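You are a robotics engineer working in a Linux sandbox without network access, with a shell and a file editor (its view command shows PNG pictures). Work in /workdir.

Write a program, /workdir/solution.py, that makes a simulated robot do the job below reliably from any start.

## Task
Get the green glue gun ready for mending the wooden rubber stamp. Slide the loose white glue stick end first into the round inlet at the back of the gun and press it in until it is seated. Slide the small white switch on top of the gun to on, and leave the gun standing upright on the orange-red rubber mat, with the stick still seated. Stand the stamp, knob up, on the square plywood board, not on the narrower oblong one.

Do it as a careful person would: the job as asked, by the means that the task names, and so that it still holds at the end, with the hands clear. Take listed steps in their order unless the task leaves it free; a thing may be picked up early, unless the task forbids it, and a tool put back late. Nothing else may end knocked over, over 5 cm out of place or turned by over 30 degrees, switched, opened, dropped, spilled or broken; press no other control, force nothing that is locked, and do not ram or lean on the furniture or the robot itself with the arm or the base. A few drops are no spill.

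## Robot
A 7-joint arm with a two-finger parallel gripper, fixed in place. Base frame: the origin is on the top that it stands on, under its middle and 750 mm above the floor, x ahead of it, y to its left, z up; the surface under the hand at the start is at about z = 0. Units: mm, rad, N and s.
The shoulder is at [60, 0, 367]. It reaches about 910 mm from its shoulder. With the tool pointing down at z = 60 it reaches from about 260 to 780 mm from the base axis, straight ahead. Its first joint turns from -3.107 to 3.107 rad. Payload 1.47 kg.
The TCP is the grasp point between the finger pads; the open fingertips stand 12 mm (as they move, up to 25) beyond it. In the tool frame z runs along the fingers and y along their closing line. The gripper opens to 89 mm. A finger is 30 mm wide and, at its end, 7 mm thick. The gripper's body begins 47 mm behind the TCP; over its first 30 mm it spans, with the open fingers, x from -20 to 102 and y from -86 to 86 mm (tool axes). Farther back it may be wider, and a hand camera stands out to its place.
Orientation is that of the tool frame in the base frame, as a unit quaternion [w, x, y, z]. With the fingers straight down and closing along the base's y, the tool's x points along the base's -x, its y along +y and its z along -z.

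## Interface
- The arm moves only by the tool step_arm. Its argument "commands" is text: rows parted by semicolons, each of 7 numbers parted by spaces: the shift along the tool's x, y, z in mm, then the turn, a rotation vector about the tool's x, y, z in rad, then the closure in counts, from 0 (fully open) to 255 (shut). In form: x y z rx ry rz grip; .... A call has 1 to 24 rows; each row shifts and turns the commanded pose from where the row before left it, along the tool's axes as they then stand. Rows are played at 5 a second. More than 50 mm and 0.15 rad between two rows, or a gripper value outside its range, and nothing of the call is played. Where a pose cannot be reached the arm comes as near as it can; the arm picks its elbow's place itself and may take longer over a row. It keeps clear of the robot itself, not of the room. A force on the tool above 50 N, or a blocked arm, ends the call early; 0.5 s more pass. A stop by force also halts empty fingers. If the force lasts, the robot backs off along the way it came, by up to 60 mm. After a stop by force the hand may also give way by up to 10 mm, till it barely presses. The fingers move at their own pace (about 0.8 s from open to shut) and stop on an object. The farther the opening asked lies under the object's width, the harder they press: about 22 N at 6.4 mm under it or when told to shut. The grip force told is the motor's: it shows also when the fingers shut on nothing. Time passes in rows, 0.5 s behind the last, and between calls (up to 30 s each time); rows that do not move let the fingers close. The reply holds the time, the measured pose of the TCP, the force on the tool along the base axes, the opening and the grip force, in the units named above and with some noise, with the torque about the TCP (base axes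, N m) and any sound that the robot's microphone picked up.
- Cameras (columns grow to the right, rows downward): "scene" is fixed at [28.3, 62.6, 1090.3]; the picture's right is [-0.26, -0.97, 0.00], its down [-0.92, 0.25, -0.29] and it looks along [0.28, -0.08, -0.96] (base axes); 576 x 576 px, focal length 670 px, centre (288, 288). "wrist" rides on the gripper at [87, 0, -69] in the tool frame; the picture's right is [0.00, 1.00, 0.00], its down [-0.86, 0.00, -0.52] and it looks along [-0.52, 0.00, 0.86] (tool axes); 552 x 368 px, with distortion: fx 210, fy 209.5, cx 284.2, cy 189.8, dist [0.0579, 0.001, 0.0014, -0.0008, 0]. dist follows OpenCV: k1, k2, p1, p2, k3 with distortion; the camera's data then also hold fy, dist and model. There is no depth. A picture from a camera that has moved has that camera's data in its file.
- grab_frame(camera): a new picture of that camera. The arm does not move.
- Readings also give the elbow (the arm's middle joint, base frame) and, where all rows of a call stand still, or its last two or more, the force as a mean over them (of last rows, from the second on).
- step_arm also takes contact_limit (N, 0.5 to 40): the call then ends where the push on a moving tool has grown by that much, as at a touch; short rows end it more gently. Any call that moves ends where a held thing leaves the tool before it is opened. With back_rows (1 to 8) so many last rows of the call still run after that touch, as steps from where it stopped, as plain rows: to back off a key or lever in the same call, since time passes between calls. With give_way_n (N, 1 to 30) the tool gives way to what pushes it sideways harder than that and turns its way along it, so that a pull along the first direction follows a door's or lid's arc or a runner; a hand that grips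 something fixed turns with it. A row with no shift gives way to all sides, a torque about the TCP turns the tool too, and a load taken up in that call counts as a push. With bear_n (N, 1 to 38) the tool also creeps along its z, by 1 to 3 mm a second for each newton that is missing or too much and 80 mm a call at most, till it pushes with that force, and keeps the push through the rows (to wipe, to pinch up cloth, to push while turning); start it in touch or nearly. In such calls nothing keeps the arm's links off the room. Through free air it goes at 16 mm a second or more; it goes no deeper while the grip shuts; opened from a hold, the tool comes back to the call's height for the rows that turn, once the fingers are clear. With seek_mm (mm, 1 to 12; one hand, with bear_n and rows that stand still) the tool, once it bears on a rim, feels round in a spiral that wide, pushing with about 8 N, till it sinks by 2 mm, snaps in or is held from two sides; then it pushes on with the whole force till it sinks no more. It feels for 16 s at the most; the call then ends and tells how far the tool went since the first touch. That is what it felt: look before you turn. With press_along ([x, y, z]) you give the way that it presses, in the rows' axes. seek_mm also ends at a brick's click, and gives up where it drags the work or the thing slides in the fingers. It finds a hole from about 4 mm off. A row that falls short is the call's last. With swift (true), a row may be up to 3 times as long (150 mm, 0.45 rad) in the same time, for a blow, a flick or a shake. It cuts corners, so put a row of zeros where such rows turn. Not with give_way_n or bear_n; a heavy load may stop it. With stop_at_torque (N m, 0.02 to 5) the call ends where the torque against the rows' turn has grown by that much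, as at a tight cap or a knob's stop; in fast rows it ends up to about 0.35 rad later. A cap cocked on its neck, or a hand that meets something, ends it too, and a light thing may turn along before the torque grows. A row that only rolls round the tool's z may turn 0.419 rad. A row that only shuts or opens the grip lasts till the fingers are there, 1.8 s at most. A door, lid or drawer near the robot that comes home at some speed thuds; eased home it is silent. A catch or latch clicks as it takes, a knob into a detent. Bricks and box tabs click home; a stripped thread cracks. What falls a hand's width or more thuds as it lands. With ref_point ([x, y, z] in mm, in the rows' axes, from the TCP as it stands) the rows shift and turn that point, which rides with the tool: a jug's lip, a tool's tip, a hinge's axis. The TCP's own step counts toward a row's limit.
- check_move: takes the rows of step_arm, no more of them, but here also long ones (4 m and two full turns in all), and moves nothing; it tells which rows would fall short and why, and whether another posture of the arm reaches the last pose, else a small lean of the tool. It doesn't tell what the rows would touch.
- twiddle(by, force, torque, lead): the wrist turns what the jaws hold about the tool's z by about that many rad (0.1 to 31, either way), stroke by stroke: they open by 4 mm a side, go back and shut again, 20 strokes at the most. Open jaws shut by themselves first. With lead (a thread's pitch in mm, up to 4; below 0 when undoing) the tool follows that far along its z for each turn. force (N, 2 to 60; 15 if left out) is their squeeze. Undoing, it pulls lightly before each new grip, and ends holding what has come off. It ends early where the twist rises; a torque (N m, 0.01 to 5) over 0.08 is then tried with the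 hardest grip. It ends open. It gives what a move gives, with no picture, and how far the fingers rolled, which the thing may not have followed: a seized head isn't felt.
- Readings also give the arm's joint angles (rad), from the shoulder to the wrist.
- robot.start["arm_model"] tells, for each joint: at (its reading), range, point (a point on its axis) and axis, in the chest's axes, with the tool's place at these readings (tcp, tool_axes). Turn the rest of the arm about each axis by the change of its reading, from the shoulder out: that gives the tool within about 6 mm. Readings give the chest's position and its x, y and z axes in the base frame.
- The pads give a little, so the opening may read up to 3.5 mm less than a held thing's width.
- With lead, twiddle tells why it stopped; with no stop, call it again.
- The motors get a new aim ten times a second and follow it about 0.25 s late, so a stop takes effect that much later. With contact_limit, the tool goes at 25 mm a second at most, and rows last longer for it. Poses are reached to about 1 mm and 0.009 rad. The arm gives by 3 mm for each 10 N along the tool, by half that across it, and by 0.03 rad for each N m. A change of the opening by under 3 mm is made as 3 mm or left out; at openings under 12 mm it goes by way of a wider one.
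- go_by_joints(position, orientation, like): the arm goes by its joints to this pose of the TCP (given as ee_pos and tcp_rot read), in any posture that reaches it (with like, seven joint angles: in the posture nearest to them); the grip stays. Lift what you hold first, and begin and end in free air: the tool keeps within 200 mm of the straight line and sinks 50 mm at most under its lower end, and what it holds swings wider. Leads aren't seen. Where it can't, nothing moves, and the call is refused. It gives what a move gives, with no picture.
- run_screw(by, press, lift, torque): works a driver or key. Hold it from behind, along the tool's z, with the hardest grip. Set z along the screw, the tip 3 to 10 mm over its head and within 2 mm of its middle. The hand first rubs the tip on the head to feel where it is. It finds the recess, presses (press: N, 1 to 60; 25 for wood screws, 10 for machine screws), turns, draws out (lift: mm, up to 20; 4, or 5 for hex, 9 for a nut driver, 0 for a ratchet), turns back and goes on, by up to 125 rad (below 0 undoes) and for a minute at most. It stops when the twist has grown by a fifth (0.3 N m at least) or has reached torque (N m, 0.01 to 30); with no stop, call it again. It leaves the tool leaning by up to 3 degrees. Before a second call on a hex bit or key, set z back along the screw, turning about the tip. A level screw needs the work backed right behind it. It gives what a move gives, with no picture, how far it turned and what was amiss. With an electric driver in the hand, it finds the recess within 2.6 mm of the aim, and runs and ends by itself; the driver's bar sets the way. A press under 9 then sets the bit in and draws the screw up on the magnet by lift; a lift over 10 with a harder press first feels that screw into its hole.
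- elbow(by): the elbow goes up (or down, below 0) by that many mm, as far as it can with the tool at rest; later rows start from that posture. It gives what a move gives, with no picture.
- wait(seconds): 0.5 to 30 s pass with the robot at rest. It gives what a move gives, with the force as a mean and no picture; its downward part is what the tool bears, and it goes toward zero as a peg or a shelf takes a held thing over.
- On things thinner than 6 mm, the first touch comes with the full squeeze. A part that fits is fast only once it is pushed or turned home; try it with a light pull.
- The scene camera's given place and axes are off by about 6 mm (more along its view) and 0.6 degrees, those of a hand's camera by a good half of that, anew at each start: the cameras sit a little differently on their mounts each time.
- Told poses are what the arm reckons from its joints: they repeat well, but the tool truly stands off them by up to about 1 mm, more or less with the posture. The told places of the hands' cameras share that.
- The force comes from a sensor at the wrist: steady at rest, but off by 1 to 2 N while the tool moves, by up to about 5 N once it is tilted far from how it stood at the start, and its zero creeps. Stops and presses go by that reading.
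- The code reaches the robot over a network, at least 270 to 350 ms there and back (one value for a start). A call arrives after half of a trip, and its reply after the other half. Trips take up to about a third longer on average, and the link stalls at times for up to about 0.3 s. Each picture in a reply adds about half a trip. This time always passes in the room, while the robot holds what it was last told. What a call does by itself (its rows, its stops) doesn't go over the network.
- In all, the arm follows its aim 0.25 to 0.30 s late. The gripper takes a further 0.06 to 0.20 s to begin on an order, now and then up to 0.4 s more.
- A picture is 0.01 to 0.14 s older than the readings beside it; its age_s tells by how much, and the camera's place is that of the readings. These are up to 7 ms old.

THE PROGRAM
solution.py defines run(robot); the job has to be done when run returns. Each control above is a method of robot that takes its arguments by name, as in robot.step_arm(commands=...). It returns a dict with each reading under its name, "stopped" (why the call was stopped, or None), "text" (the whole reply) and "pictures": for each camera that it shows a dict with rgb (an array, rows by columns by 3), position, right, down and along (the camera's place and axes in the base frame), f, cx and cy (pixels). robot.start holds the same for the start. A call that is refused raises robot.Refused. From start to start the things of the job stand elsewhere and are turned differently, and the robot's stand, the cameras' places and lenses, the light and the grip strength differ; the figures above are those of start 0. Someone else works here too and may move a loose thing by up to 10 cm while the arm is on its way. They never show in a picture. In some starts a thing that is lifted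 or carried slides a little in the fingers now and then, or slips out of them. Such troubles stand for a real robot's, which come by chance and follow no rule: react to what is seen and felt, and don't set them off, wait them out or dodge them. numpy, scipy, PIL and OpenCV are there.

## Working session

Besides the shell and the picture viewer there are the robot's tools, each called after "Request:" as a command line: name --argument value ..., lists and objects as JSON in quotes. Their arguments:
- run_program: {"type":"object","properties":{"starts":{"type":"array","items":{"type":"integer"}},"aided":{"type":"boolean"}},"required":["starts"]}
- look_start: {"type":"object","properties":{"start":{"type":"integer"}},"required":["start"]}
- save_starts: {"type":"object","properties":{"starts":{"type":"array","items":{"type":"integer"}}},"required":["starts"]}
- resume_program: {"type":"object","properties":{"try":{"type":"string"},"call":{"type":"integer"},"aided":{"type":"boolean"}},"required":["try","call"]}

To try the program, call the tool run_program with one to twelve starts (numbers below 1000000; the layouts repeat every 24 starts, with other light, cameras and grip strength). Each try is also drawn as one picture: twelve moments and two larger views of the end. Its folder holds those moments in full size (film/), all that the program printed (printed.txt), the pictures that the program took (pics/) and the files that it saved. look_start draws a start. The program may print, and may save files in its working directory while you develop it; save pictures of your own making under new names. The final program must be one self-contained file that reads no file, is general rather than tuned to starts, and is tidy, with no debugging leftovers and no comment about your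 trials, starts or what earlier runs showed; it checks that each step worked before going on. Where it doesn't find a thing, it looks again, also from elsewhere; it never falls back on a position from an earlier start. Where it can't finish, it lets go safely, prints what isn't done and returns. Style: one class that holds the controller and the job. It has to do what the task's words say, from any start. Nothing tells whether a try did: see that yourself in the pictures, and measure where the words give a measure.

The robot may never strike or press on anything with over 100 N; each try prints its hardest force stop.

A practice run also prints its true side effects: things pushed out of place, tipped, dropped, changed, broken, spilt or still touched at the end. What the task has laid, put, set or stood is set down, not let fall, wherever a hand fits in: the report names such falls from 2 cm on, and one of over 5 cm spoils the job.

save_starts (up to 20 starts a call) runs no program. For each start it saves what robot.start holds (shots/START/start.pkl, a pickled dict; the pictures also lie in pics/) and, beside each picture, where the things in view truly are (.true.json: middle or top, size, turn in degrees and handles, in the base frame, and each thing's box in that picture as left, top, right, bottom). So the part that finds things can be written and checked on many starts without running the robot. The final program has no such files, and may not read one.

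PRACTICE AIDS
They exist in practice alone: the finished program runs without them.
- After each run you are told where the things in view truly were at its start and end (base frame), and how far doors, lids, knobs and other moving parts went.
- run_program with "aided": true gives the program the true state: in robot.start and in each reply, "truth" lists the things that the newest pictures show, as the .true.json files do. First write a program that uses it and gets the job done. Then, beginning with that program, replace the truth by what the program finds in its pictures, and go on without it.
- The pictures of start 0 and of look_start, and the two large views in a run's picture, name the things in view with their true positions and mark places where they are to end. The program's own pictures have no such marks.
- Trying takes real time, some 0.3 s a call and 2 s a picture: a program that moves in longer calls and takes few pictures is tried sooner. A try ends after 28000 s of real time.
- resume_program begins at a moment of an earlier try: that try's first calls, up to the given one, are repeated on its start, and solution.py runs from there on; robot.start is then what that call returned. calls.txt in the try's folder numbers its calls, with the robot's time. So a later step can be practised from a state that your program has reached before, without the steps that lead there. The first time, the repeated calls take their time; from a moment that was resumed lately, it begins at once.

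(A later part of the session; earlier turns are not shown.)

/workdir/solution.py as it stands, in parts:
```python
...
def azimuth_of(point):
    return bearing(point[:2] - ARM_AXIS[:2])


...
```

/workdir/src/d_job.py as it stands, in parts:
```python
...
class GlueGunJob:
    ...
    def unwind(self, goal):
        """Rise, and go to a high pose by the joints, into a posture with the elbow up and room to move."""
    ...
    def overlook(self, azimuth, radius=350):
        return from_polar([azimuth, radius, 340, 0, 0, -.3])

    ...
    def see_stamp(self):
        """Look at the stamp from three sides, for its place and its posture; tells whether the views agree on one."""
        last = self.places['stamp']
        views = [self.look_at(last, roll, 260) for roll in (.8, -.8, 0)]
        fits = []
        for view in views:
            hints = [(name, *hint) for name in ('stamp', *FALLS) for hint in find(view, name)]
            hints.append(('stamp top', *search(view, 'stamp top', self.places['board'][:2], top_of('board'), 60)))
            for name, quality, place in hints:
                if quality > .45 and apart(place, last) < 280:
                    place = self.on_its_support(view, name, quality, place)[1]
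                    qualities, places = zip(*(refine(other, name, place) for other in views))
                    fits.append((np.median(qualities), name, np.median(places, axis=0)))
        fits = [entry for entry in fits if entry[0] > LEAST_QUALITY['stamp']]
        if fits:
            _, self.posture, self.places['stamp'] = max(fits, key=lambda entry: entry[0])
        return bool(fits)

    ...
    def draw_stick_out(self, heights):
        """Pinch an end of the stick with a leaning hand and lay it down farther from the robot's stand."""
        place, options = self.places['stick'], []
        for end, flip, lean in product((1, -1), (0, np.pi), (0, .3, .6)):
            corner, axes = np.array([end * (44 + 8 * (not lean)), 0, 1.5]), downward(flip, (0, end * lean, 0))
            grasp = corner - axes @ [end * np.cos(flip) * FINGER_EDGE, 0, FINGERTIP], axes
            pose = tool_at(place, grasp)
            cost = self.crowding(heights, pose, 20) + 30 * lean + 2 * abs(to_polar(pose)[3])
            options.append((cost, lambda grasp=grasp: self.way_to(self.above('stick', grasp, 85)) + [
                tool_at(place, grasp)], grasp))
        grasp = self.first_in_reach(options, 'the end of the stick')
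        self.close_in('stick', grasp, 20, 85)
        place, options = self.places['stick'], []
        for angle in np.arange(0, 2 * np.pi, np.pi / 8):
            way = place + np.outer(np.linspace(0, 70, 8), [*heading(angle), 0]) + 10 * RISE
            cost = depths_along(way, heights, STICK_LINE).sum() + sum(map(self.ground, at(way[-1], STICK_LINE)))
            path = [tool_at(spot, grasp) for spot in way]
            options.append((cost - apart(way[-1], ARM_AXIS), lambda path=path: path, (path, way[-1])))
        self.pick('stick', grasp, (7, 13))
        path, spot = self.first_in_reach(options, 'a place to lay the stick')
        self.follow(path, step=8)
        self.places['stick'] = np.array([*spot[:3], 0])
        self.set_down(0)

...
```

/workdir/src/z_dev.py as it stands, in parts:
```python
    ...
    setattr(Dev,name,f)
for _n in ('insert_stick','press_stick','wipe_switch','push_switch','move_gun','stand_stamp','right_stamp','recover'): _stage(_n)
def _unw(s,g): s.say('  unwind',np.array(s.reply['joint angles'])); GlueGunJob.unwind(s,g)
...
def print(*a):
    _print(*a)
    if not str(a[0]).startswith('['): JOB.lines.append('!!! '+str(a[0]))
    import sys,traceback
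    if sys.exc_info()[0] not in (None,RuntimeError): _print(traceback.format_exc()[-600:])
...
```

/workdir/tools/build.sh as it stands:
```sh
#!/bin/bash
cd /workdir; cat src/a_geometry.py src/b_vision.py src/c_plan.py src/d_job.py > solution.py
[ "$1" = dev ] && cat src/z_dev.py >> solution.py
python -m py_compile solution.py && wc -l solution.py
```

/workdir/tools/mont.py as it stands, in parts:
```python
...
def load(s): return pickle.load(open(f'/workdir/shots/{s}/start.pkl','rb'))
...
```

Request:
run_program --starts '[121]' --aided true

```text
start 121: the program ran to its end; ended at 178 s after 268 calls; force stops 0; side effects: none; picture: runs/044_start121/film.png
truly, at the start (base frame, mm): hot melt stick middle [220.0, 280.0, 5.0], turned -90.0 degrees; glue gun inlet top [420.0, 196.0, 95.0], turned -26.0 degrees; glue gun switch middle [455.0, 185.0, 117.0], slid to 0.0 (shut 0.0, open 9.0); rubber stamp middle [84.0, 427.0, 38.0], turned -9.0 degrees; plywood coaster blank middle [256.0, 376.0, 3.0], turned -151.0 degrees; glue gun middle [402.0, 201.0, 56.0], turned 162.0 degrees; iron rest top [350.0, -36.0, 6.0], turned -152.0 degrees; flat paste brush middle [224.0, 600.0, 87.0], turned 90.0 degrees; glue pump middle [306.0, 730.0, 166.0], slid to -0.0 (shut 0.0, open 13.0); brush pot middle [250.0, 600.0, 40.0], turned 90.0 degrees; dryer switch middle [470.0, 495.0, 58.0], slid to 0.0 (shut 0.0, open 9.0); glue drip tile middle [400.0, 362.0, 3.0], turned 94.0 degrees
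truly, at the end (base frame, mm): hot melt stick middle [220.0, 280.0, 5.0], turned -90.0 degrees; glue gun inlet top [420.0, 196.0, 95.0], turned -26.0 degrees; glue gun switch middle [455.0, 185.0, 117.0], slid to 0.0 (shut 0.0, open 9.0); rubber stamp middle [84.0, 427.0, 38.0], turned -9.0 degrees; plywood coaster blank middle [256.0, 376.0, 3.0], turned -151.0 degrees; glue gun middle [402.0, 201.0, 56.0], turned 162.0 degrees; iron rest top [350.0, -36.0, 6.0], turned -152.0 degrees; silicone iron rest middle [350.0, -36.0, 3.0], turned -152.0 degrees; glue gun trigger middle [413.0, 198.0, 56.0], slid to -0.0 (shut 0.0, open 13.0)
truly, parts that move: glue gun switch slides from 0 (shut) to 9 (open) mm: 0 at the start, 0 to 0 on the way, 0 at the end; glue pump slides from 0 (shut) to 13 (open) mm: -0 at the start, -0 to -0 on the way, -0 at the end; dryer switch slides from 0 (shut) to 9 (open) mm: 0 at the start, 0 to 0 on the way, 0 at the end; glue gun trigger slides from 0 (shut) to 13 (open) mm: -0 at the start, -0 to -0 on the way, -0 at the end
[ 80. 230.] 0 231 18 the end of the stick is out of reach
[ 80. 244.] 0 245 18 the end of the stick is out of reach
[ 80. 258.] 0 259 14 [46.  0. 31.][-0.56  0.   -0.83][ 0.8  0.  -0.6]
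[105. 230.] 0 234 14 [46.  0. 31.][-0.56  0.   -0.83][ 0.8  0.  -0.6]
[105. 244.] 0 248 6 [46.  0. 31.][-0.56  0.   -0.83][ 0.8  0.  -0.6]
[105. 258.] 0 262 6 [46.  0. 31.][-0.56  0.   -0.83][ 0.8  0.  -0.6]
[130. 230.] 0 240 6 [46.  0. 31.][-0.56  0.   -0.83][ 0.8  0.  -0.6]
[130. 244.] 0 254 6 [46.  0. 31.][-0.56  0.   -0.83][ 0.8  0.  -0.6]
[130. 258.] 0 267 6 [46.  0. 31.][-0.56  0.   -0.83][ 0.8  0.  -0.6]
[160. 230.] 0 251 0 [15. -0. 26.][ 0.  0. -1.][-1.  0.  0.]
[160. 244.] 0 264 0 [22. -0. 26.][ 0.  0. -1.][-1.  0.  0.]
[160. 258.] 0 277 0 [22. -0. 26.][ 0.  0. -1.][-1.  0.  0.]
[ 150. -170.] -45 192 0 [-7.  0. 26.][ 0.  0. -1.][1. 0. 0.]
[ 130. -185.] -45 198 7 [37.  0. 30.][-0.3   0.   -0.96][ 1.   0.  -0.3]
[ 190. -130.] -45 184 6 [37.  0. 26.][ 0.  0. -1.][1. 0. 0.]
[185.   7.] -45 125 6 [46.  0. 31.][-0.56  0.   -0.83][ 0.8  0.  -0.6]
[200. -30.] -45 143 6 [37.  0. 30.][-0.3   0.   -0.96][ 1.   0.  -0.3]
[ 200. -110.] 0 178 6 [37.  0. 30.][-0.3   0.   -0.96][ 1.   0.  -0.3]
```

```bash
cd /workdir && sed -i 's/np.array(\[end \* (44 + 8 \* (not lean)), 0, 1.5\])/np.array([end * (50 - 10 * lean), 0, 1.5])/' src/d_job.py && grep -n "50 - 10" src/d_job.py && sed -i "s/'right_stamp','recover')/'right_stamp','recover','draw_stick_out')/" src/z_dev.py && tools/build.sh dev && cat tools/st.sh
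```

```text
359:            corner, axes = np.array([end * (50 - 10 * lean), 0, 1.5]), downward(flip, (0, end * lean, 0))
1320 solution.py
#!/bin/bash
for d in "$@"; do echo "== $d: $(grep -o 'enter ([^)]*) [A-Za-z]*' $d/dev.txt | cut -c7- | tr '\n' ';')"; grep -E 'state length|> [a-z]*_switch|> press|> move|> insert|!!! S' $d/dev.txt | uniq | sed -E 's/^\[[0-9]+\] //; s/state length/L/; s/tilt 0//; s/ true /\//g; s/switch /s/; s/Setback: //' | uniq | tr '\n' '|' | cut -c1-900; echo; done
```

Request:
run_program --starts '[121,112]' --aided true

```text
start 121: the program ran to its end; ended at 268 s after 198 calls; force stops 0; side effects: none; picture: runs/045_start121/film.png
truly, at the start (base frame, mm): hot melt stick middle [220.0, 280.0, 5.0], turned -90.0 degrees; glue gun inlet top [420.0, 196.0, 95.0], turned -26.0 degrees; glue gun switch middle [455.0, 185.0, 117.0], slid to 0.0 (shut 0.0, open 9.0); rubber stamp middle [84.0, 427.0, 38.0], turned -9.0 degrees; plywood coaster blank middle [256.0, 376.0, 3.0], turned -151.0 degrees; glue gun middle [402.0, 201.0, 56.0], turned 162.0 degrees; iron rest top [350.0, -36.0, 6.0], turned -152.0 degrees; flat paste brush middle [224.0, 600.0, 87.0], turned 90.0 degrees; glue pump middle [306.0, 730.0, 166.0], slid to -0.0 (shut 0.0, open 13.0); brush pot middle [250.0, 600.0, 40.0], turned 90.0 degrees; dryer switch middle [470.0, 495.0, 58.0], slid to 0.0 (shut 0.0, open 9.0); glue drip tile middle [400.0, 362.0, 3.0], turned 94.0 degrees
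truly, at the end (base frame, mm): hot melt stick middle [389.0, -94.0, 100.0], turned 33.0 degrees; glue gun inlet top [361.0, -53.0, 101.0], turned -73.0 degrees; glue gun switch middle [376.0, -75.0, 123.0], slid to 9.0 (shut 0.0, open 9.0); rubber stamp middle [255.0, 376.0, 43.0], turned -73.0 degrees; plywood coaster blank middle [256.0, 376.0, 3.0], turned -151.0 degrees; glue gun middle [349.0, -37.0, 62.0], turned 125.0 degrees; silicone iron rest middle [350.0, -36.0, 3.0], turned -152.0 degrees
truly, parts that move: glue gun switch slides from 0 (shut) to 9 (open) mm: 0 at the start, 0 to 9 on the way, 9 at the end; glue pump slides from 0 (shut) to 13 (open) mm: -0 at the start, -0 to -0 on the way, -0 at the end; dryer switch slides from 0 (shut) to 9 (open) mm: 0 at the start, 0 to 0 on the way, 0 at the end; glue gun trigger slides from 0 (shut) to 13 (open) mm: -0 at the start, -0 to -0 on the way, -0 at the end
The job is done.

start 112: the program ran to its end; ended at 309 s after 236 calls; force stops 0; side effects: none; picture: runs/045_start112/film.png
truly, at the start (base frame, mm): hot melt stick middle [318.0, 78.0, 5.0], turned -135.0 degrees; glue gun inlet top [429.0, -96.0, 95.0], turned 159.0 degrees; glue gun switch middle [394.0, -84.0, 117.0], slid to 0.0 (shut 0.0, open 9.0); rubber stamp middle [197.0, 218.0, 38.0], turned 21.0 degrees; plywood coaster blank middle [378.0, 153.0, 3.0], turned 116.0 degrees; glue gun middle [447.0, -102.0, 56.0], turned -19.0 degrees; iron rest top [197.0, -196.0, 6.0], turned -162.0 degrees
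truly, at the end (base frame, mm): hot melt stick middle [221.0, -266.0, 100.0], turned -162.0 degrees; glue gun inlet top [206.0, -218.0, 101.0], turned -43.0 degrees; glue gun switch middle [214.0, -244.0, 123.0], slid to 9.0 (shut 0.0, open 9.0); rubber stamp middle [378.0, 154.0, 43.0], turned -11.0 degrees; plywood coaster blank middle [378.0, 153.0, 3.0], turned 116.0 degrees; glue gun middle [200.0, -200.0, 62.0], turned 108.0 degrees; silicone iron rest middle [197.0, -196.0, 3.0], turned -162.0 degrees
truly, parts that move: glue gun switch slides from 0 (shut) to 9 (open) mm: 0 at the start, 0 to 9 on the way, 9 at the end; glue gun trigger slides from 0 (shut) to 13 (open) mm: -0 at the start, -0 to -0 on the way, -0 at the end; dryer switch slides from 0 (shut) to 9 (open) mm: 0 at the start, 0 to 0 on the way, 0 at the end
Setback: the fingers met something on their way down to the stamp.
The job is done.
```

```bash
cd /workdir && cut -c1-170 runs/045_start121/dev.txt | head -40; echo; grep -n -A22 "> stand_stamp" runs/045_start112/dev.txt | cut -c1-200 | head -50; grep -E "cord|plan the way" runs/045_start112/dev.txt
```

```text
[1]   unwind [ 1.  -0.2  0.1  2.   0.   1.3 -2. ]
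[22] survey offset [-2.8 -0.9  3. ] gun [-2.4 -2.8 -0. ] mat [-0.5  4.8  0.4] board [-2.8  1.5 -0.2] stick [1.7 2.7 0.2] stamp [0.  3.  0.1]
[36]   see #8 gun True q=0.88 shift 3.9 err [ 1.3 -1.7 -0.2]
[36] state length None true -222.5 switch 0.5 true 0.0 tilt 0
[36] > insert_stick
[41]   see #9 stick True q=0.75 shift 1.2 err [0.6 2.8 0.2]
[43]   plan the stick checks 1 cost 0.6
[50]   see #10 stick True q=0.80 shift 2.4 err [-0.9  0.9  0.4]
[57]   picked stick 10.9 [234.5 281.4  26.2] polar [ 2.1 -0.   0. ] j [ 1.6  0.5 -0.3  2.6  1.   0.2 -2.9]
[59]   inhand #11 stick [15.1 -0.3 20.8] tilt 90 op 10.9
[59]     hold q=0.46 [64.9  1.1 20.7]
[59]     hold q=0.46 [64.7  1.1 20.7]
[59]     hold q=0.47 [64.9  1.1 20.7]
[63]   inhand #12 stick [14.9 -0.9 21. ] tilt 90 op 10.9
[63]   see #12 gun True q=0.76 shift 0.5 err [ 1.7 -1.7  0. ]
[68]   inhand #13 stick [15.1 -0.7 21.1] tilt 90 op 10.9
[68]     hold q=0.47 [65.4  0.5 20.7]
[68]     gun went -1.3
[68]   line_up #13 hold [65.4  0.5 20.7] err [ 0.4 -1.9  0. ]
[70]   inhand #14 stick [14.5 -0.7 20.7] tilt 90 op 10.4
[70]     hold q=0.40 [65.4  0.7 20.7]
[70]     gun went 0.2
[70]   line_up #14 hold [65.4  0.7 20.7] err [ 0.6 -1.7  0. ]
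[73]   inhand #15 stick [15.3 -1.  21.3] tilt 90 op 10.4
[73]     gun went -0.2
[73]   enter (0, 0.2) True F [-0.4, 0.3, 0.0]
[77]   inhand #16 stick [15.4 -0.5 20.8] tilt 90 op 10.4
[77]     gun went -0.2
[85]   see #17 gun True q=0.85 shift 1.1 err [ 1.3 -1.9  0.2]
[85] state length 54.1 true 56.6 switch 0.5 true 0.0 tilt 0
[85] > press_stick
[104]   see #18 gun True q=0.87 shift 4.4 err [ 1.8 -1.2  0.4]
[104] state length 42.5 true 44.3 switch -0.4 true 0.0 tilt 0
[104] > wipe_switch
[112]    reply [450.3 189.7 145.1] F [-0.4, 0.3, 0.8] op 0.0 stopped in row 8: the force on the tool changed by as much as was aske []
[123]   see #19 gun True q=0.86 shift 0.5 err [ 1.4 -0.8  0.1]
[123] state length 42.1 true 44.3 switch 8.8 true 9.0 tilt 0
[123] > move_gun
[128]   cord anchor [789.9 206.    0. ] winding 19.9 q 33.2
[132]   cord anchor [814.6 141.7   0. ] winding 9.5 q 40.6

68:[193] > stand_stamp
69-[198]   see #43 board True q=1.00 shift 6.4 err [-1.  -2.9  0.4]
70-[209]   see_stamp #46 True stamp [0.9, 0.95, 0.96] [198.1 220.8   0.4   0. ] [197.0, 218.0, 38.0] 0
71-[209]   plan the stamp checks 1 cost 1.8
72-[217]   see #47 stamp True q=0.96 shift 1.6 err [1.6 0.7 0.9]
73-[221]    reply [198.3 218.9  96.4] F [-0.2, 0.1, 0.3] op 54.1 stopped in row 8: the arm was blocked (arm near the robot's body); the ['stops so far: 1']
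74-[222]    reply [198.4 219.  136.3] F [0.1, 0.3, 0.4] op 54.1 None ['stops so far: 1']
75-!!! Setback: the fingers met something on their way down to the stamp.
76-[222] > recover
77-[222]   unwind [ 0.3 -0.4  0.9  3.   0.6  0.5  0.2]
78-[224]    reply [198.3 218.5 289.2] F [0.0, 0.3, 0.5] op 54.1 None ['stops so far: 1']
79-[226]    reply [247.6 296.4 340.2] F [-0.3, 0.5, 0.6] op 54.1 None ['stops so far: 1']
80:[226] > stand_stamp
81-[230]    reply [420.8 173.  229.7] F [-0.2, 0.1, 0.6] op 54.1 None ['stops so far: 1']
82-[230]   see #48 board True q=1.00 shift 0.4 err [-0.7 -2.6  0.6]
83-[234]    reply [187.5 262.9 260. ] F [0.3, 0.3, 0.2] op 54.1 None ['stops so far: 1']
84-[239]    reply [242.7 227.9 259.4] F [-0.3, 0.3, 0.1] op 54.1 None ['stops so far: 1']
85-[242]    reply [221.9 257.5 259.9] F [-0.4, 0.3, 0.3] op 54.1 None ['stops so far: 1']
86-[242]   see_stamp #51 True stamp [0.91, 0.93, 0.96] [198.1 220.7   0.4   0. ] [197.0, 218.0, 38.0] 0
87-[242]   plan the stamp checks 1 cost 1.8
88-[246]    reply [221.8 257.3 259.7] F [-0.4, 0.2, 0.3] op 54.1 None ['stops so far: 1']
89-[249]    reply [198.  220.3 163.6] F [-0.7, 0.1, 0.4] op 54.1 None ['stops so far: 1']
90-[249]   see #52 stamp True q=0.94 shift 1.4 err [1.7 0.8 0.8]
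91-[251]    reply [198.2 219.5 123.7] F [-0.3, 0.5, 0.1] op 54.1 None ['stops so far: 1']
92-[253]    reply [198.6 220.2  78.7] F [-0.3, 0.1, 0.3] op 54.1 None ['stops so far: 1']
93-[255]    reply [198.9 219.   78.4] F [-0.2, -0.1, 0.4] op 54.1 None ['stops so far: 1']
94-[256]    reply [198.3 218.8  79.1] F [-0.1, 0.2, 0.2] op 54.1 None ['stops so far: 1']
95-[257]    reply [198.2 218.9  79.1] F [-0.3, 0.1, 0.3] op 27.5 None ['stops so far: 1']
96-[257]   picked stamp 27.5 [198.2 218.9  79.1] polar [-0.6  0.  -0. ] j [ 0.7  0.1  0.3  3.  -0.1  0.1  0.7]
97-[257]   plan the way to the board checks 1 cost 12.3 lift 24.0 24.0 turn -32.6 from [198.3 219.3] mid [289.6 204.4] to [380.6 153.6]
98-[259]    reply [198.3 219.4 103.2] F [-0.4, 0.7, 0.0] op 27.5 None ['stops so far: 1']
99-[261]    reply [220.3 218.6 103.3] F [-0.2, 0.3, -0.2] op 27.5 None ['stops so far: 1']
100-[262]    reply [241.8 216.4 103.8] F [0.4, 0.6, 0.6] op 27.5 None ['stops so far: 1']
101-[264]    reply [262.3 212.2 102.7] F [-0.3, 0.3, -0.2] op 27.5 None ['stops so far: 1']
102-[265]    reply [284.6 206.4 103.9] F [-0.4, 0.4, -0.1] op 27.5 None ['stops so far: 1']
--
115:[281] > stand_stamp
116-[284]    reply [420.7 171.8 229.6] F [-0.2, 0.1, 0.5] op 54.1 None ['stops so far: 1']
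117-[284]   see #54 board True q=0.91 shift 0.8 err [-0.9 -1.9  0.6]
118-[287]    reply [394.8 196.1 260.2] F [-0.1, 0.2, 0.0] op 54.1 None ['stops so far: 1']
119-[291]    reply [422.8 137.6 259.9] F [-0.3, 0.1, 0.1] op 54.1 None ['stops so far: 1']
120-[295]    reply [421.1 172.8 260.9] F [-0.3, 0.1, -0.1] op 54.1 None ['stops so far: 1']
121-[295]   see_stamp #57 True stamp top [0.78, 0.66, 0.72] [380.9 154.6   3.    5. ] [378.0, 154.0, 43.0] 0
122-[301]    reply [ 215.4 -252.6  235.8] F [-0.4, 0.4, 0.2] op 54.1 None ['stops so far: 1']
123-[303]    reply [ 215.6 -252.7  236.1] F [-0.2, 0.5, 0.3] op 88.7 None ['stops so far: 1']
124-[303]   see #58 gun True q=0.97 shift 1.0 err [-0.4  1.2  0.5]
125-[303] state length 42.7 true 44.3 switch 8.9 true 9.0 tilt 0
126-[303] > recover
127-[303]   unwind [-0.2 -0.7 -0.9  2.7 -0.6  1.  -2.4]
128-[305]    reply [ 216.2 -252.9  290.1] F [-0.2, 0.3, 0.0] op 88.7 None ['stops so far: 1']
[126]   cord anchor [ 591.9 -415.7    0. ] winding 137.8 q 45.4
[130]   cord anchor [ 597.9 -406.5    0. ] winding 139.3 q 58.5
[132]   plan the way to the mat checks 1 cost 37.6
[150]   plan the way to the mat checks 1 cost 33.8 lift 19.0 19.0 turn 125.7 from [ 456.9 -104.8] mid [ 328.1 -186.4] to [ 199.8 -198.3]
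[257]   plan the way to the board checks 1 cost 12.3 lift 24.0 24.0 turn -32.6 from [198.3 219.3] mid [289.6 204.4] to [380.6 153.6]
```

```bash
cd /workdir && grep -l "blocked" runs/*/dev.txt runs/*/printed.txt | head -20; grep -h "blocked" runs/*/dev.txt runs/*/printed.txt | cut -c1-260 | head; python3 - <<'E'
import pickle,numpy as np
c,p=pickle.load(open('/workdir/runs/045_start112/clutter.pkl','rb'))
for e in p:
    if 185<e[1]<260: print(e[0],e[1],np.round(e[2][0]),e[3],np.round(e[6],2))
E
python3 - <<'E'
import pickle
s=pickle.load(open('/workdir/shots/0/start.pkl','rb')); print(s['arm_model'])
E
```

```text
runs/043_start112/dev.txt
runs/045_start112/dev.txt
runs/043_start112/printed.txt
[522]    reply [198.5 220.   81.3] F [0.1, 0.3, 0.0] op 27.5 stopped in row 2: the arm was blocked (arm near the robot's body); the ['stops so far: 1']
!!! Setback: the arm stopped short: stopped in row 2: the arm was blocked (arm near the robot's body); the commanded pose is now the measured one.
[221]    reply [198.3 218.9  96.4] F [-0.2, 0.1, 0.3] op 54.1 stopped in row 8: the arm was blocked (arm near the robot's body); the ['stops so far: 1']
Setback: the arm stopped short: stopped in row 2: the arm was blocked (arm near the robot's body); the commanded pose is now the measured one.
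move_gun 185.1 [ 213. -240.   94.] [0.1, 0.2, -2.2] [-7.20e-01  3.00e-02 -2.70e-01  2.90e+00  1.00e-02  2.20e-01 -2.89e+00
  9.42e+01 -4.90e+01  6.59e+02]
move_gun 186.5 [ 213. -239.   94.] [-0.1, 0.2, 0.5] [-7.20e-01  2.00e-02 -2.70e-01  2.90e+00  1.00e-02  2.20e-01 -2.89e+00
  9.42e+01 -4.90e+01  6.59e+02]
move_gun 188.0 [ 213. -239.   94.] [-0.1, 0.2, 0.4] [-7.20e-01  3.00e-02 -2.70e-01  2.90e+00  1.00e-02  2.20e-01 -2.89e+00
  9.42e+01 -4.90e+01  6.59e+02]
move_gun 189.6 [ 213. -239.  164.] [0.2, 0.0, 0.3] [-7.600e-01 -3.100e-01 -2.700e-01  2.890e+00 -1.600e-01  5.600e-01
 -2.770e+00  2.110e+01  1.800e+01  6.619e+02]
inspect 191.4 [ 233. -219.  236.] [0.0, -0.2, 0.6] [-7.40e-01 -5.60e-01 -1.70e-01  2.82e+00 -1.20e-01  8.80e-01 -2.70e+00
 -2.80e+01  6.81e+01  6.43e+02]
inspect 192.9 [ 233. -219.  236.] [0.0, -0.1, 0.4] [-7.40e-01 -5.60e-01 -1.70e-01  2.82e+00 -1.20e-01  8.80e-01 -2.70e+00
 -2.80e+01  6.81e+01  6.43e+02]
stand_stamp 197.5 [419. 167. 232.] [0.0, -0.1, 0.8] [-4.90e-01 -1.80e-01  9.20e-01  2.45e+00  1.90e-01  8.00e-01 -1.50e-01
  6.20e+01  4.61e+01  6.61e+02]
stand_stamp 201.7 [188. 266. 260.] [0.2, 0.3, 0.4] [ 3.900e-01 -7.000e-01  7.100e-01  2.710e+00  5.000e-01  1.040e+00
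 -1.220e+00 -9.900e+01 -2.790e+01  6.171e+02]
stand_stamp 206.2 [243. 231. 260.] [-0.1, 0.2, 0.1] [ 5.000e-02 -7.500e-01  8.100e-01  2.700e+00  5.900e-01  1.100e+00
  3.100e-01 -1.159e+02  2.800e+01  6.061e+02]
stand_stamp 209.3 [222. 261. 260.] [-0.1, 0.4, 0.4] [ 2.60e-01 -6.30e-01  7.20e-01  2.67e+00  4.70e-01  1.02e+00 -3.90e-01
 -8.50e+01 -3.00e+00  6.27e+02]
stand_stamp 214.0 [222. 260. 260.] [-0.1, 0.2, 0.5] [ 2.600e-01 -6.300e-01  7.200e-01  2.670e+00  4.700e-01  1.020e+00
 -3.900e-01 -8.630e+01 -3.200e+00  6.271e+02]
stand_stamp 216.6 [198. 221. 164.] [-0.4, 0.5, 0.6] [ 2.000e-01 -5.900e-01  9.700e-01  2.920e+00  7.600e-01  7.400e-01
  6.000e-02 -8.510e+01  1.410e+01  6.261e+02]
stand_stamp 218.7 [198. 219. 124.] [-0.3, 0.1, 0.3] [ 2.100e-01 -3.100e-01  9.900e-01  2.960e+00  6.500e-01  4.300e-01
  1.600e-01 -1.010e+01  3.000e+01  6.551e+02]
stand_stamp 220.9 [198. 219.  96.] [-0.2, 0.1, 0.3] [ 1.000e-01 -8.000e-02  1.010e+00  2.980e+00  3.300e-01  2.100e-01
  3.800e-01  5.900e+01  4.410e+01  6.611e+02]
stand_stamp 222.1 [198. 219. 136.] [0.1, 0.3, 0.4] [ 3.20e-01 -3.70e-01  8.60e-01  2.96e+00  6.00e-01  5.00e-01  1.90e-01
 -2.20e+01  1.51e+01  6.53e+02]
recover 224.4 [198. 218. 289.] [0.0, 0.3, 0.5] [ 3.900e-01 -8.600e-01  5.500e-01  2.750e+00  4.400e-01  1.210e+00
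  1.900e-01 -1.291e+02 -4.910e+01  5.909e+02]
recover 226.1 [248. 296. 340.] [-0.3, 0.5, 0.6] [ 9.900e-01 -6.500e-01  2.000e-02  2.670e+00  2.000e-02  8.300e-01
 -2.000e-02 -1.610e+01 -1.131e+02  6.310e+02]
stand_stamp 229.5 [421. 173. 230.] [-0.2, 0.1, 0.6] [ 6.60e-01 -9.00e-02 -2.10e-01  2.45e+00 -3.00e-02  7.80e-01  3.00e-02
  8.61e+01  5.90e+00  6.64e+02]
stand_stamp 234.4 [188. 263. 260.] [0.3, 0.3, 0.2] [ 1.140e+00 -5.500e-01 -2.000e-02  2.740e+00 -1.000e-02  9.400e-01
 -7.800e-01  1.510e+01 -9.790e+01  6.441e+02]
stand_stamp 238.9 [243. 228. 259.] [-0.3, 0.3, 0.1] [ 6.800e-01 -5.500e-01  2.100e-01  2.740e+00  1.300e-01  9.500e-01
  6.900e-01 -3.200e+01 -6.090e+01  6.441e+02]
stand_stamp 242.0 [222. 258. 260.] [-0.4, 0.3, 0.3] [ 9.0e-01 -5.0e-01  1.1e-01  2.7e+00  6.0e-02  9.3e-01 -6.0e-02 -2.9e+00
 -6.9e+01  6.5e+02]
stand_stamp 246.1 [222. 257. 260.] [-0.4, 0.2, 0.3] [ 9.00e-01 -5.00e-01  1.10e-01  2.71e+00  7.00e-02  9.30e-01 -5.00e-02
 -2.90e+00 -6.90e+01  6.50e+02]
stand_stamp 248.7 [198. 220. 164.] [-0.7, 0.1, 0.4] [ 7.900e-01 -4.100e-01  2.700e-01  2.970e+00  2.000e-01  5.800e-01
  4.600e-01  1.000e+00 -4.000e+01  6.561e+02]
stand_stamp 250.7 [198. 220. 124.] [-0.3, 0.5, 0.1] [ 7.60e-01 -2.10e-01  3.00e-01  2.99e+00  1.80e-01  3.60e-01  4.70e-01
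  4.00e+01  2.00e+00  6.64e+02]
stand_stamp 253.3 [199. 220.  79.] [-0.3, 0.1, 0.3] [ 6.800e-01  6.000e-02  2.800e-01  2.970e+00 -1.300e-01  1.200e-01
  6.800e-01  1.022e+02  5.400e+01  6.570e+02]
stand_stamp 254.6 [199. 219.  78.] [-0.2, -0.1, 0.4] [ 6.800e-01  5.000e-02  2.800e-01  2.980e+00 -1.300e-01  1.200e-01
  6.800e-01  1.021e+02  5.300e+01  6.571e+02]
stand_stamp 255.8 [198. 219.  79.] [-0.1, 0.2, 0.2] [ 6.800e-01  5.000e-02  2.900e-01  2.980e+00 -1.200e-01  1.200e-01
  6.600e-01  1.009e+02  5.290e+01  6.572e+02]
stand_stamp 257.2 [198. 219.  79.] [-0.3, 0.1, 0.3] [ 6.800e-01  5.000e-02  2.900e-01  2.980e+00 -1.200e-01  1.200e-01
  6.600e-01  1.009e+02  5.290e+01  6.572e+02]
stand_stamp 259.2 [198. 219. 103.] [-0.4, 0.7, 0.0] [ 7.000e-01 -1.000e-01  3.500e-01  2.990e+00  1.200e-01  2.500e-01
  5.200e-01  6.410e+01  2.700e+01  6.628e+02]
{'at': [1.35368, -0.88383, -0.943, 2.24275, -0.67317, 1.52734, -2.474], 'range': [[-3.05433, 3.05433], [-2.02458, 2.05949], [-3.05433, 3.05433], [-0.05236, 3.15905], [-3.05433, 3.05433], [-1.65806, 3.10669], [-3.05433, 3.05433]], 'point': [[60.0, 0.0, 0.0], [60.0, 0.0, 0.0], [11.2, -221.2, 185.9], [56.9, -211.3, 209.7], [357.7, -36.2, 256.6], [357.7, -36.2, 256.6], [417.5, 11.4, 159.9]], 'axis': [[0.0, 0.0, 1.0], [-0.9765, 0.2154, 0.0], [-0.1666, -0.755, 0.6342], [-0.463, 0.6277, 0.6257], [0.785, 0.6183, -0.0394], [-0.6186, 0.7857, 0.0035], [0.0011, 0.0053, -1.0]], 'slides': [False, False, False, False, False, False, False], 'tcp': [417.6, 12.2, 10.1], 'tool_axes': [[-1.0, 0.0005, -0.0011], [0.0005, 1.0, 0.0053], [0.0011, 0.0053, -1.0]]}
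```

```bash
cd /workdir && python3 -c "
import pickle; pickle.dump(dict(todo=['survey','prepare_gun']),open('tmp/resume.pkl','wb'))"
```

```text
(no output)
```

Request:
resume_program --try "042_start121" --call 45 --aided true

```text
start 121: the program ran to its end; ended at 299 s after 176 calls; force stops 0; side effects: none; picture: runs/046_start121/film.png
truly, at the start (base frame, mm): hot melt stick middle [220.0, 280.0, 5.0], turned -90.0 degrees; glue gun inlet top [420.0, 196.0, 95.0], turned -26.0 degrees; glue gun switch middle [455.0, 185.0, 117.0], slid to 0.0 (shut 0.0, open 9.0); rubber stamp middle [84.0, 427.0, 38.0], turned -9.0 degrees; plywood coaster blank middle [256.0, 376.0, 3.0], turned -151.0 degrees; glue gun middle [402.0, 201.0, 56.0], turned 162.0 degrees; iron rest top [350.0, -36.0, 6.0], turned -152.0 degrees; flat paste brush middle [224.0, 600.0, 87.0], turned 90.0 degrees; glue pump middle [306.0, 730.0, 166.0], slid to -0.0 (shut 0.0, open 13.0); brush pot middle [250.0, 600.0, 40.0], turned 90.0 degrees; dryer switch middle [470.0, 495.0, 58.0], slid to 0.0 (shut 0.0, open 9.0); glue drip tile middle [400.0, 362.0, 3.0], turned 94.0 degrees
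truly, at the end (base frame, mm): hot melt stick middle [402.0, -87.0, 100.0], turned -138.0 degrees; glue gun inlet top [368.0, -50.0, 101.0], turned -39.0 degrees; glue gun switch middle [386.0, -70.0, 123.0], slid to 9.0 (shut 0.0, open 9.0); rubber stamp middle [84.0, 427.0, 38.0], turned -9.0 degrees; plywood coaster blank middle [256.0, 376.0, 3.0], turned -151.0 degrees; glue gun middle [354.0, -37.0, 62.0], turned 133.0 degrees; silicone iron rest middle [350.0, -36.0, 3.0], turned -152.0 degrees
truly, parts that move: glue gun switch slides from 0 (shut) to 9 (open) mm: 0 at the start, 0 to 9 on the way, 9 at the end; glue pump slides from 0 (shut) to 13 (open) mm: -0 at the start, -0 to -0 on the way, -0 at the end; dryer switch slides from 0 (shut) to 9 (open) mm: 0 at the start, 0 to 0 on the way, 0 at the end; glue gun trigger slides from 0 (shut) to 13 (open) mm: -0 at the start, -0 to -0 on the way, -0 at the end
Setback: the stick is out of reach.
{'seat the glue stick': np.True_, 'switch the gun on': np.True_, 'stand the gun on the mat': np.True_, 'stand the stamp on the board': False}
```

```bash
cd /workdir && cut -c1-170 runs/046_start121/dev.txt | head -24; python3 - <<'E'
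import pickle,numpy as np,glob
np.set_printoptions(suppress=True,linewidth=200)
for f in sorted(glob.glob('/workdir/runs/03[3-6]*/clutter.pkl')+glob.glob('/workdir/runs/04*/clutter.pkl')):
    c,p=pickle.load(open(f,'rb'))
    if not p or len(p[0])<7: continue
    e=max(p,key=lambda e:e[6][3]); print(f[14:28],e[0],np.round(e[2][0]),np.round(e[6][:7],2))
E
```

```text
[67]   unwind [ 1.  -0.7  0.   2.7  0.   0.8 -0. ]
[86] survey offset [-2.2 -1.2  2.6] gun [-2.9 -3.5  0.1] mat [-0.5  5.1  0.4] board [-3.7  1.2 -0.2] stick [ 3.2  2.8 -0. ] stamp [-0.2  3.9  0.1]
[100]   see #8 gun True q=0.88 shift 4.9 err [ 1.5 -1.5 -0.1]
[100] state length None true -294.1 switch 0.1 true 0.0 tilt 0
[100] > insert_stick
[104]   see #9 stick True q=0.60 shift 2.1 err [1.2 3.1 0.3]
[106] > draw_stick_out
[106]   plan the end of the stick checks 1 cost 17.5
[114]   see #10 stick True q=0.80 shift 6.6 err [-4.9  0.4 -0.1]
[122]   picked stick 10.9 [168.6 244.   29.8] polar [-1.2  0.3  0.1] j [ 1.4  0.4 -0.3  2.7  1.1  0.4  0.1]
[122]   plan a place to lay the stick checks 1 cost -323.3
[130]    reply [194.8 309.2  29.7] F [0.0, 0.4, 0.4] op 10.9 stopped in row 6: the force on the tool changed by as much as was aske []
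!!! Setback: the stick is out of reach.
[134] > recover
[134]   unwind [ 1.5  0.3 -0.5  2.5  0.6  0.6  0.5]
[145]   see #11 gun True q=0.88 shift 0.5 err [ 1.9 -1.9  0.2]
[145] state length None true -288.5 switch 0.6 true 0.0 tilt 0
[145] > insert_stick
[149]   see #12 stick True q=0.70 shift 5.8 err [-0.3  3.4  0.2]
[152]   plan the stick checks 1 cost 1.1
[158]   see #13 stick True q=0.80 shift 2.9 err [-1.8  0.9  0.2]
[164]   picked stick 10.4 [172.8 309.9  26.1] polar [ 1.9 -0.   0. ] j [ 1.4  0.4 -0.1  2.7  0.5  0.1 -2.3]
[166]   inhand #14 stick [13.9 -0.1 20.7] tilt 90 op 10.4
[166]     hold q=0.48 [64.4  0.7 20.6]
033_start0/clu survey [337.  85. 340.] [ 0.55 -0.96 -0.22  2.81 -0.25  0.99  0.2 ]
033_start10/cl survey [336.  86. 340.] [ 0.58 -0.98 -0.24  2.82 -0.28  0.99  0.23]
033_start3/clu survey [336.  85. 340.] [ 0.28 -0.94  0.02  2.82  0.02  0.97 -0.02]
033_start4/clu recover [208. 195. 154.] [ 0.89 -0.52 -0.16  3.16 -2.18  0.18  2.58]
033_start7/clu stand_stamp [277.  24. 102.] [ 1.23 -0.1  -1.88  3.16 -1.22 -0.24  0.41]
033_start8/clu stand_stamp [278. -37. 103.] [-0.07 -0.21 -0.14  3.12 -0.14  0.24  0.09]
034_start10/cl stand_stamp [396.  62. 123.] [ 0.26  0.04 -0.07  2.71  0.    0.39 -1.08]
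035_start4/clu start [208. 195. 154.] [ 0.89 -0.52 -0.16  3.16 -2.18  0.18  2.58]
036_start0/clu survey [337.  86. 340.] [ 0.55 -0.96 -0.21  2.81 -0.24  0.98  0.2 ]
036_start10/cl stand_stamp [259. 253. 142.] [ 1.38  0.08 -0.8   3.1   2.55  1.19 -2.84]
036_start14/cl stand_stamp [172. 410. 144.] [ 0.99  0.38  0.23  2.86 -0.09 -0.83 -0.04]
036_start2/clu stand_stamp [219. 248. 103.] [ 0.35  0.    0.64  2.87 -0.    0.26  0.59]
036_start6/clu stand_stamp [316.  29. 124.] [-0.41 -0.24  0.64  2.98  0.4   0.39  2.13]
036_start9/clu stand_stamp [253.  -1.  95.] [-0.01 -0.21  0.3   3.16 -1.76  0.45  2.08]
043_start112/c press_stick [172. -98. 187.] [ 0.11 -2.02 -1.15  3.16 -1.14  2.01  1.35]
045_start112/c press_stick [297. -55. 108.] [-0.18 -0.17 -0.06  3.05 -0.05  0.27  0.12]
045_start121/c survey [336.  86. 340.] [ 0.59 -0.98 -0.25  2.82 -0.29  0.99  0.24]
046_start121/c survey [338.  86. 340.] [ 0.6  -0.96 -0.26  2.8  -0.29  1.    0.23]
```

```bash
cd /workdir && python3 - <<'E'
p='src/d_job.py'; s=open(p).read()
old="""        last = self.places['stamp']
        views = ["""
new="""        last = self.places['stamp']
        self.unwind(self.overlook(azimuth_of(last)))
        views = ["""
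assert old in s
open(p,'w').write(s.replace(old,new))
E
tools/build.sh && cp solution.py tmp/solution_v3.py && awk 'length>120' solution.py | wc -l
```

```text
1225 solution.py
0
```

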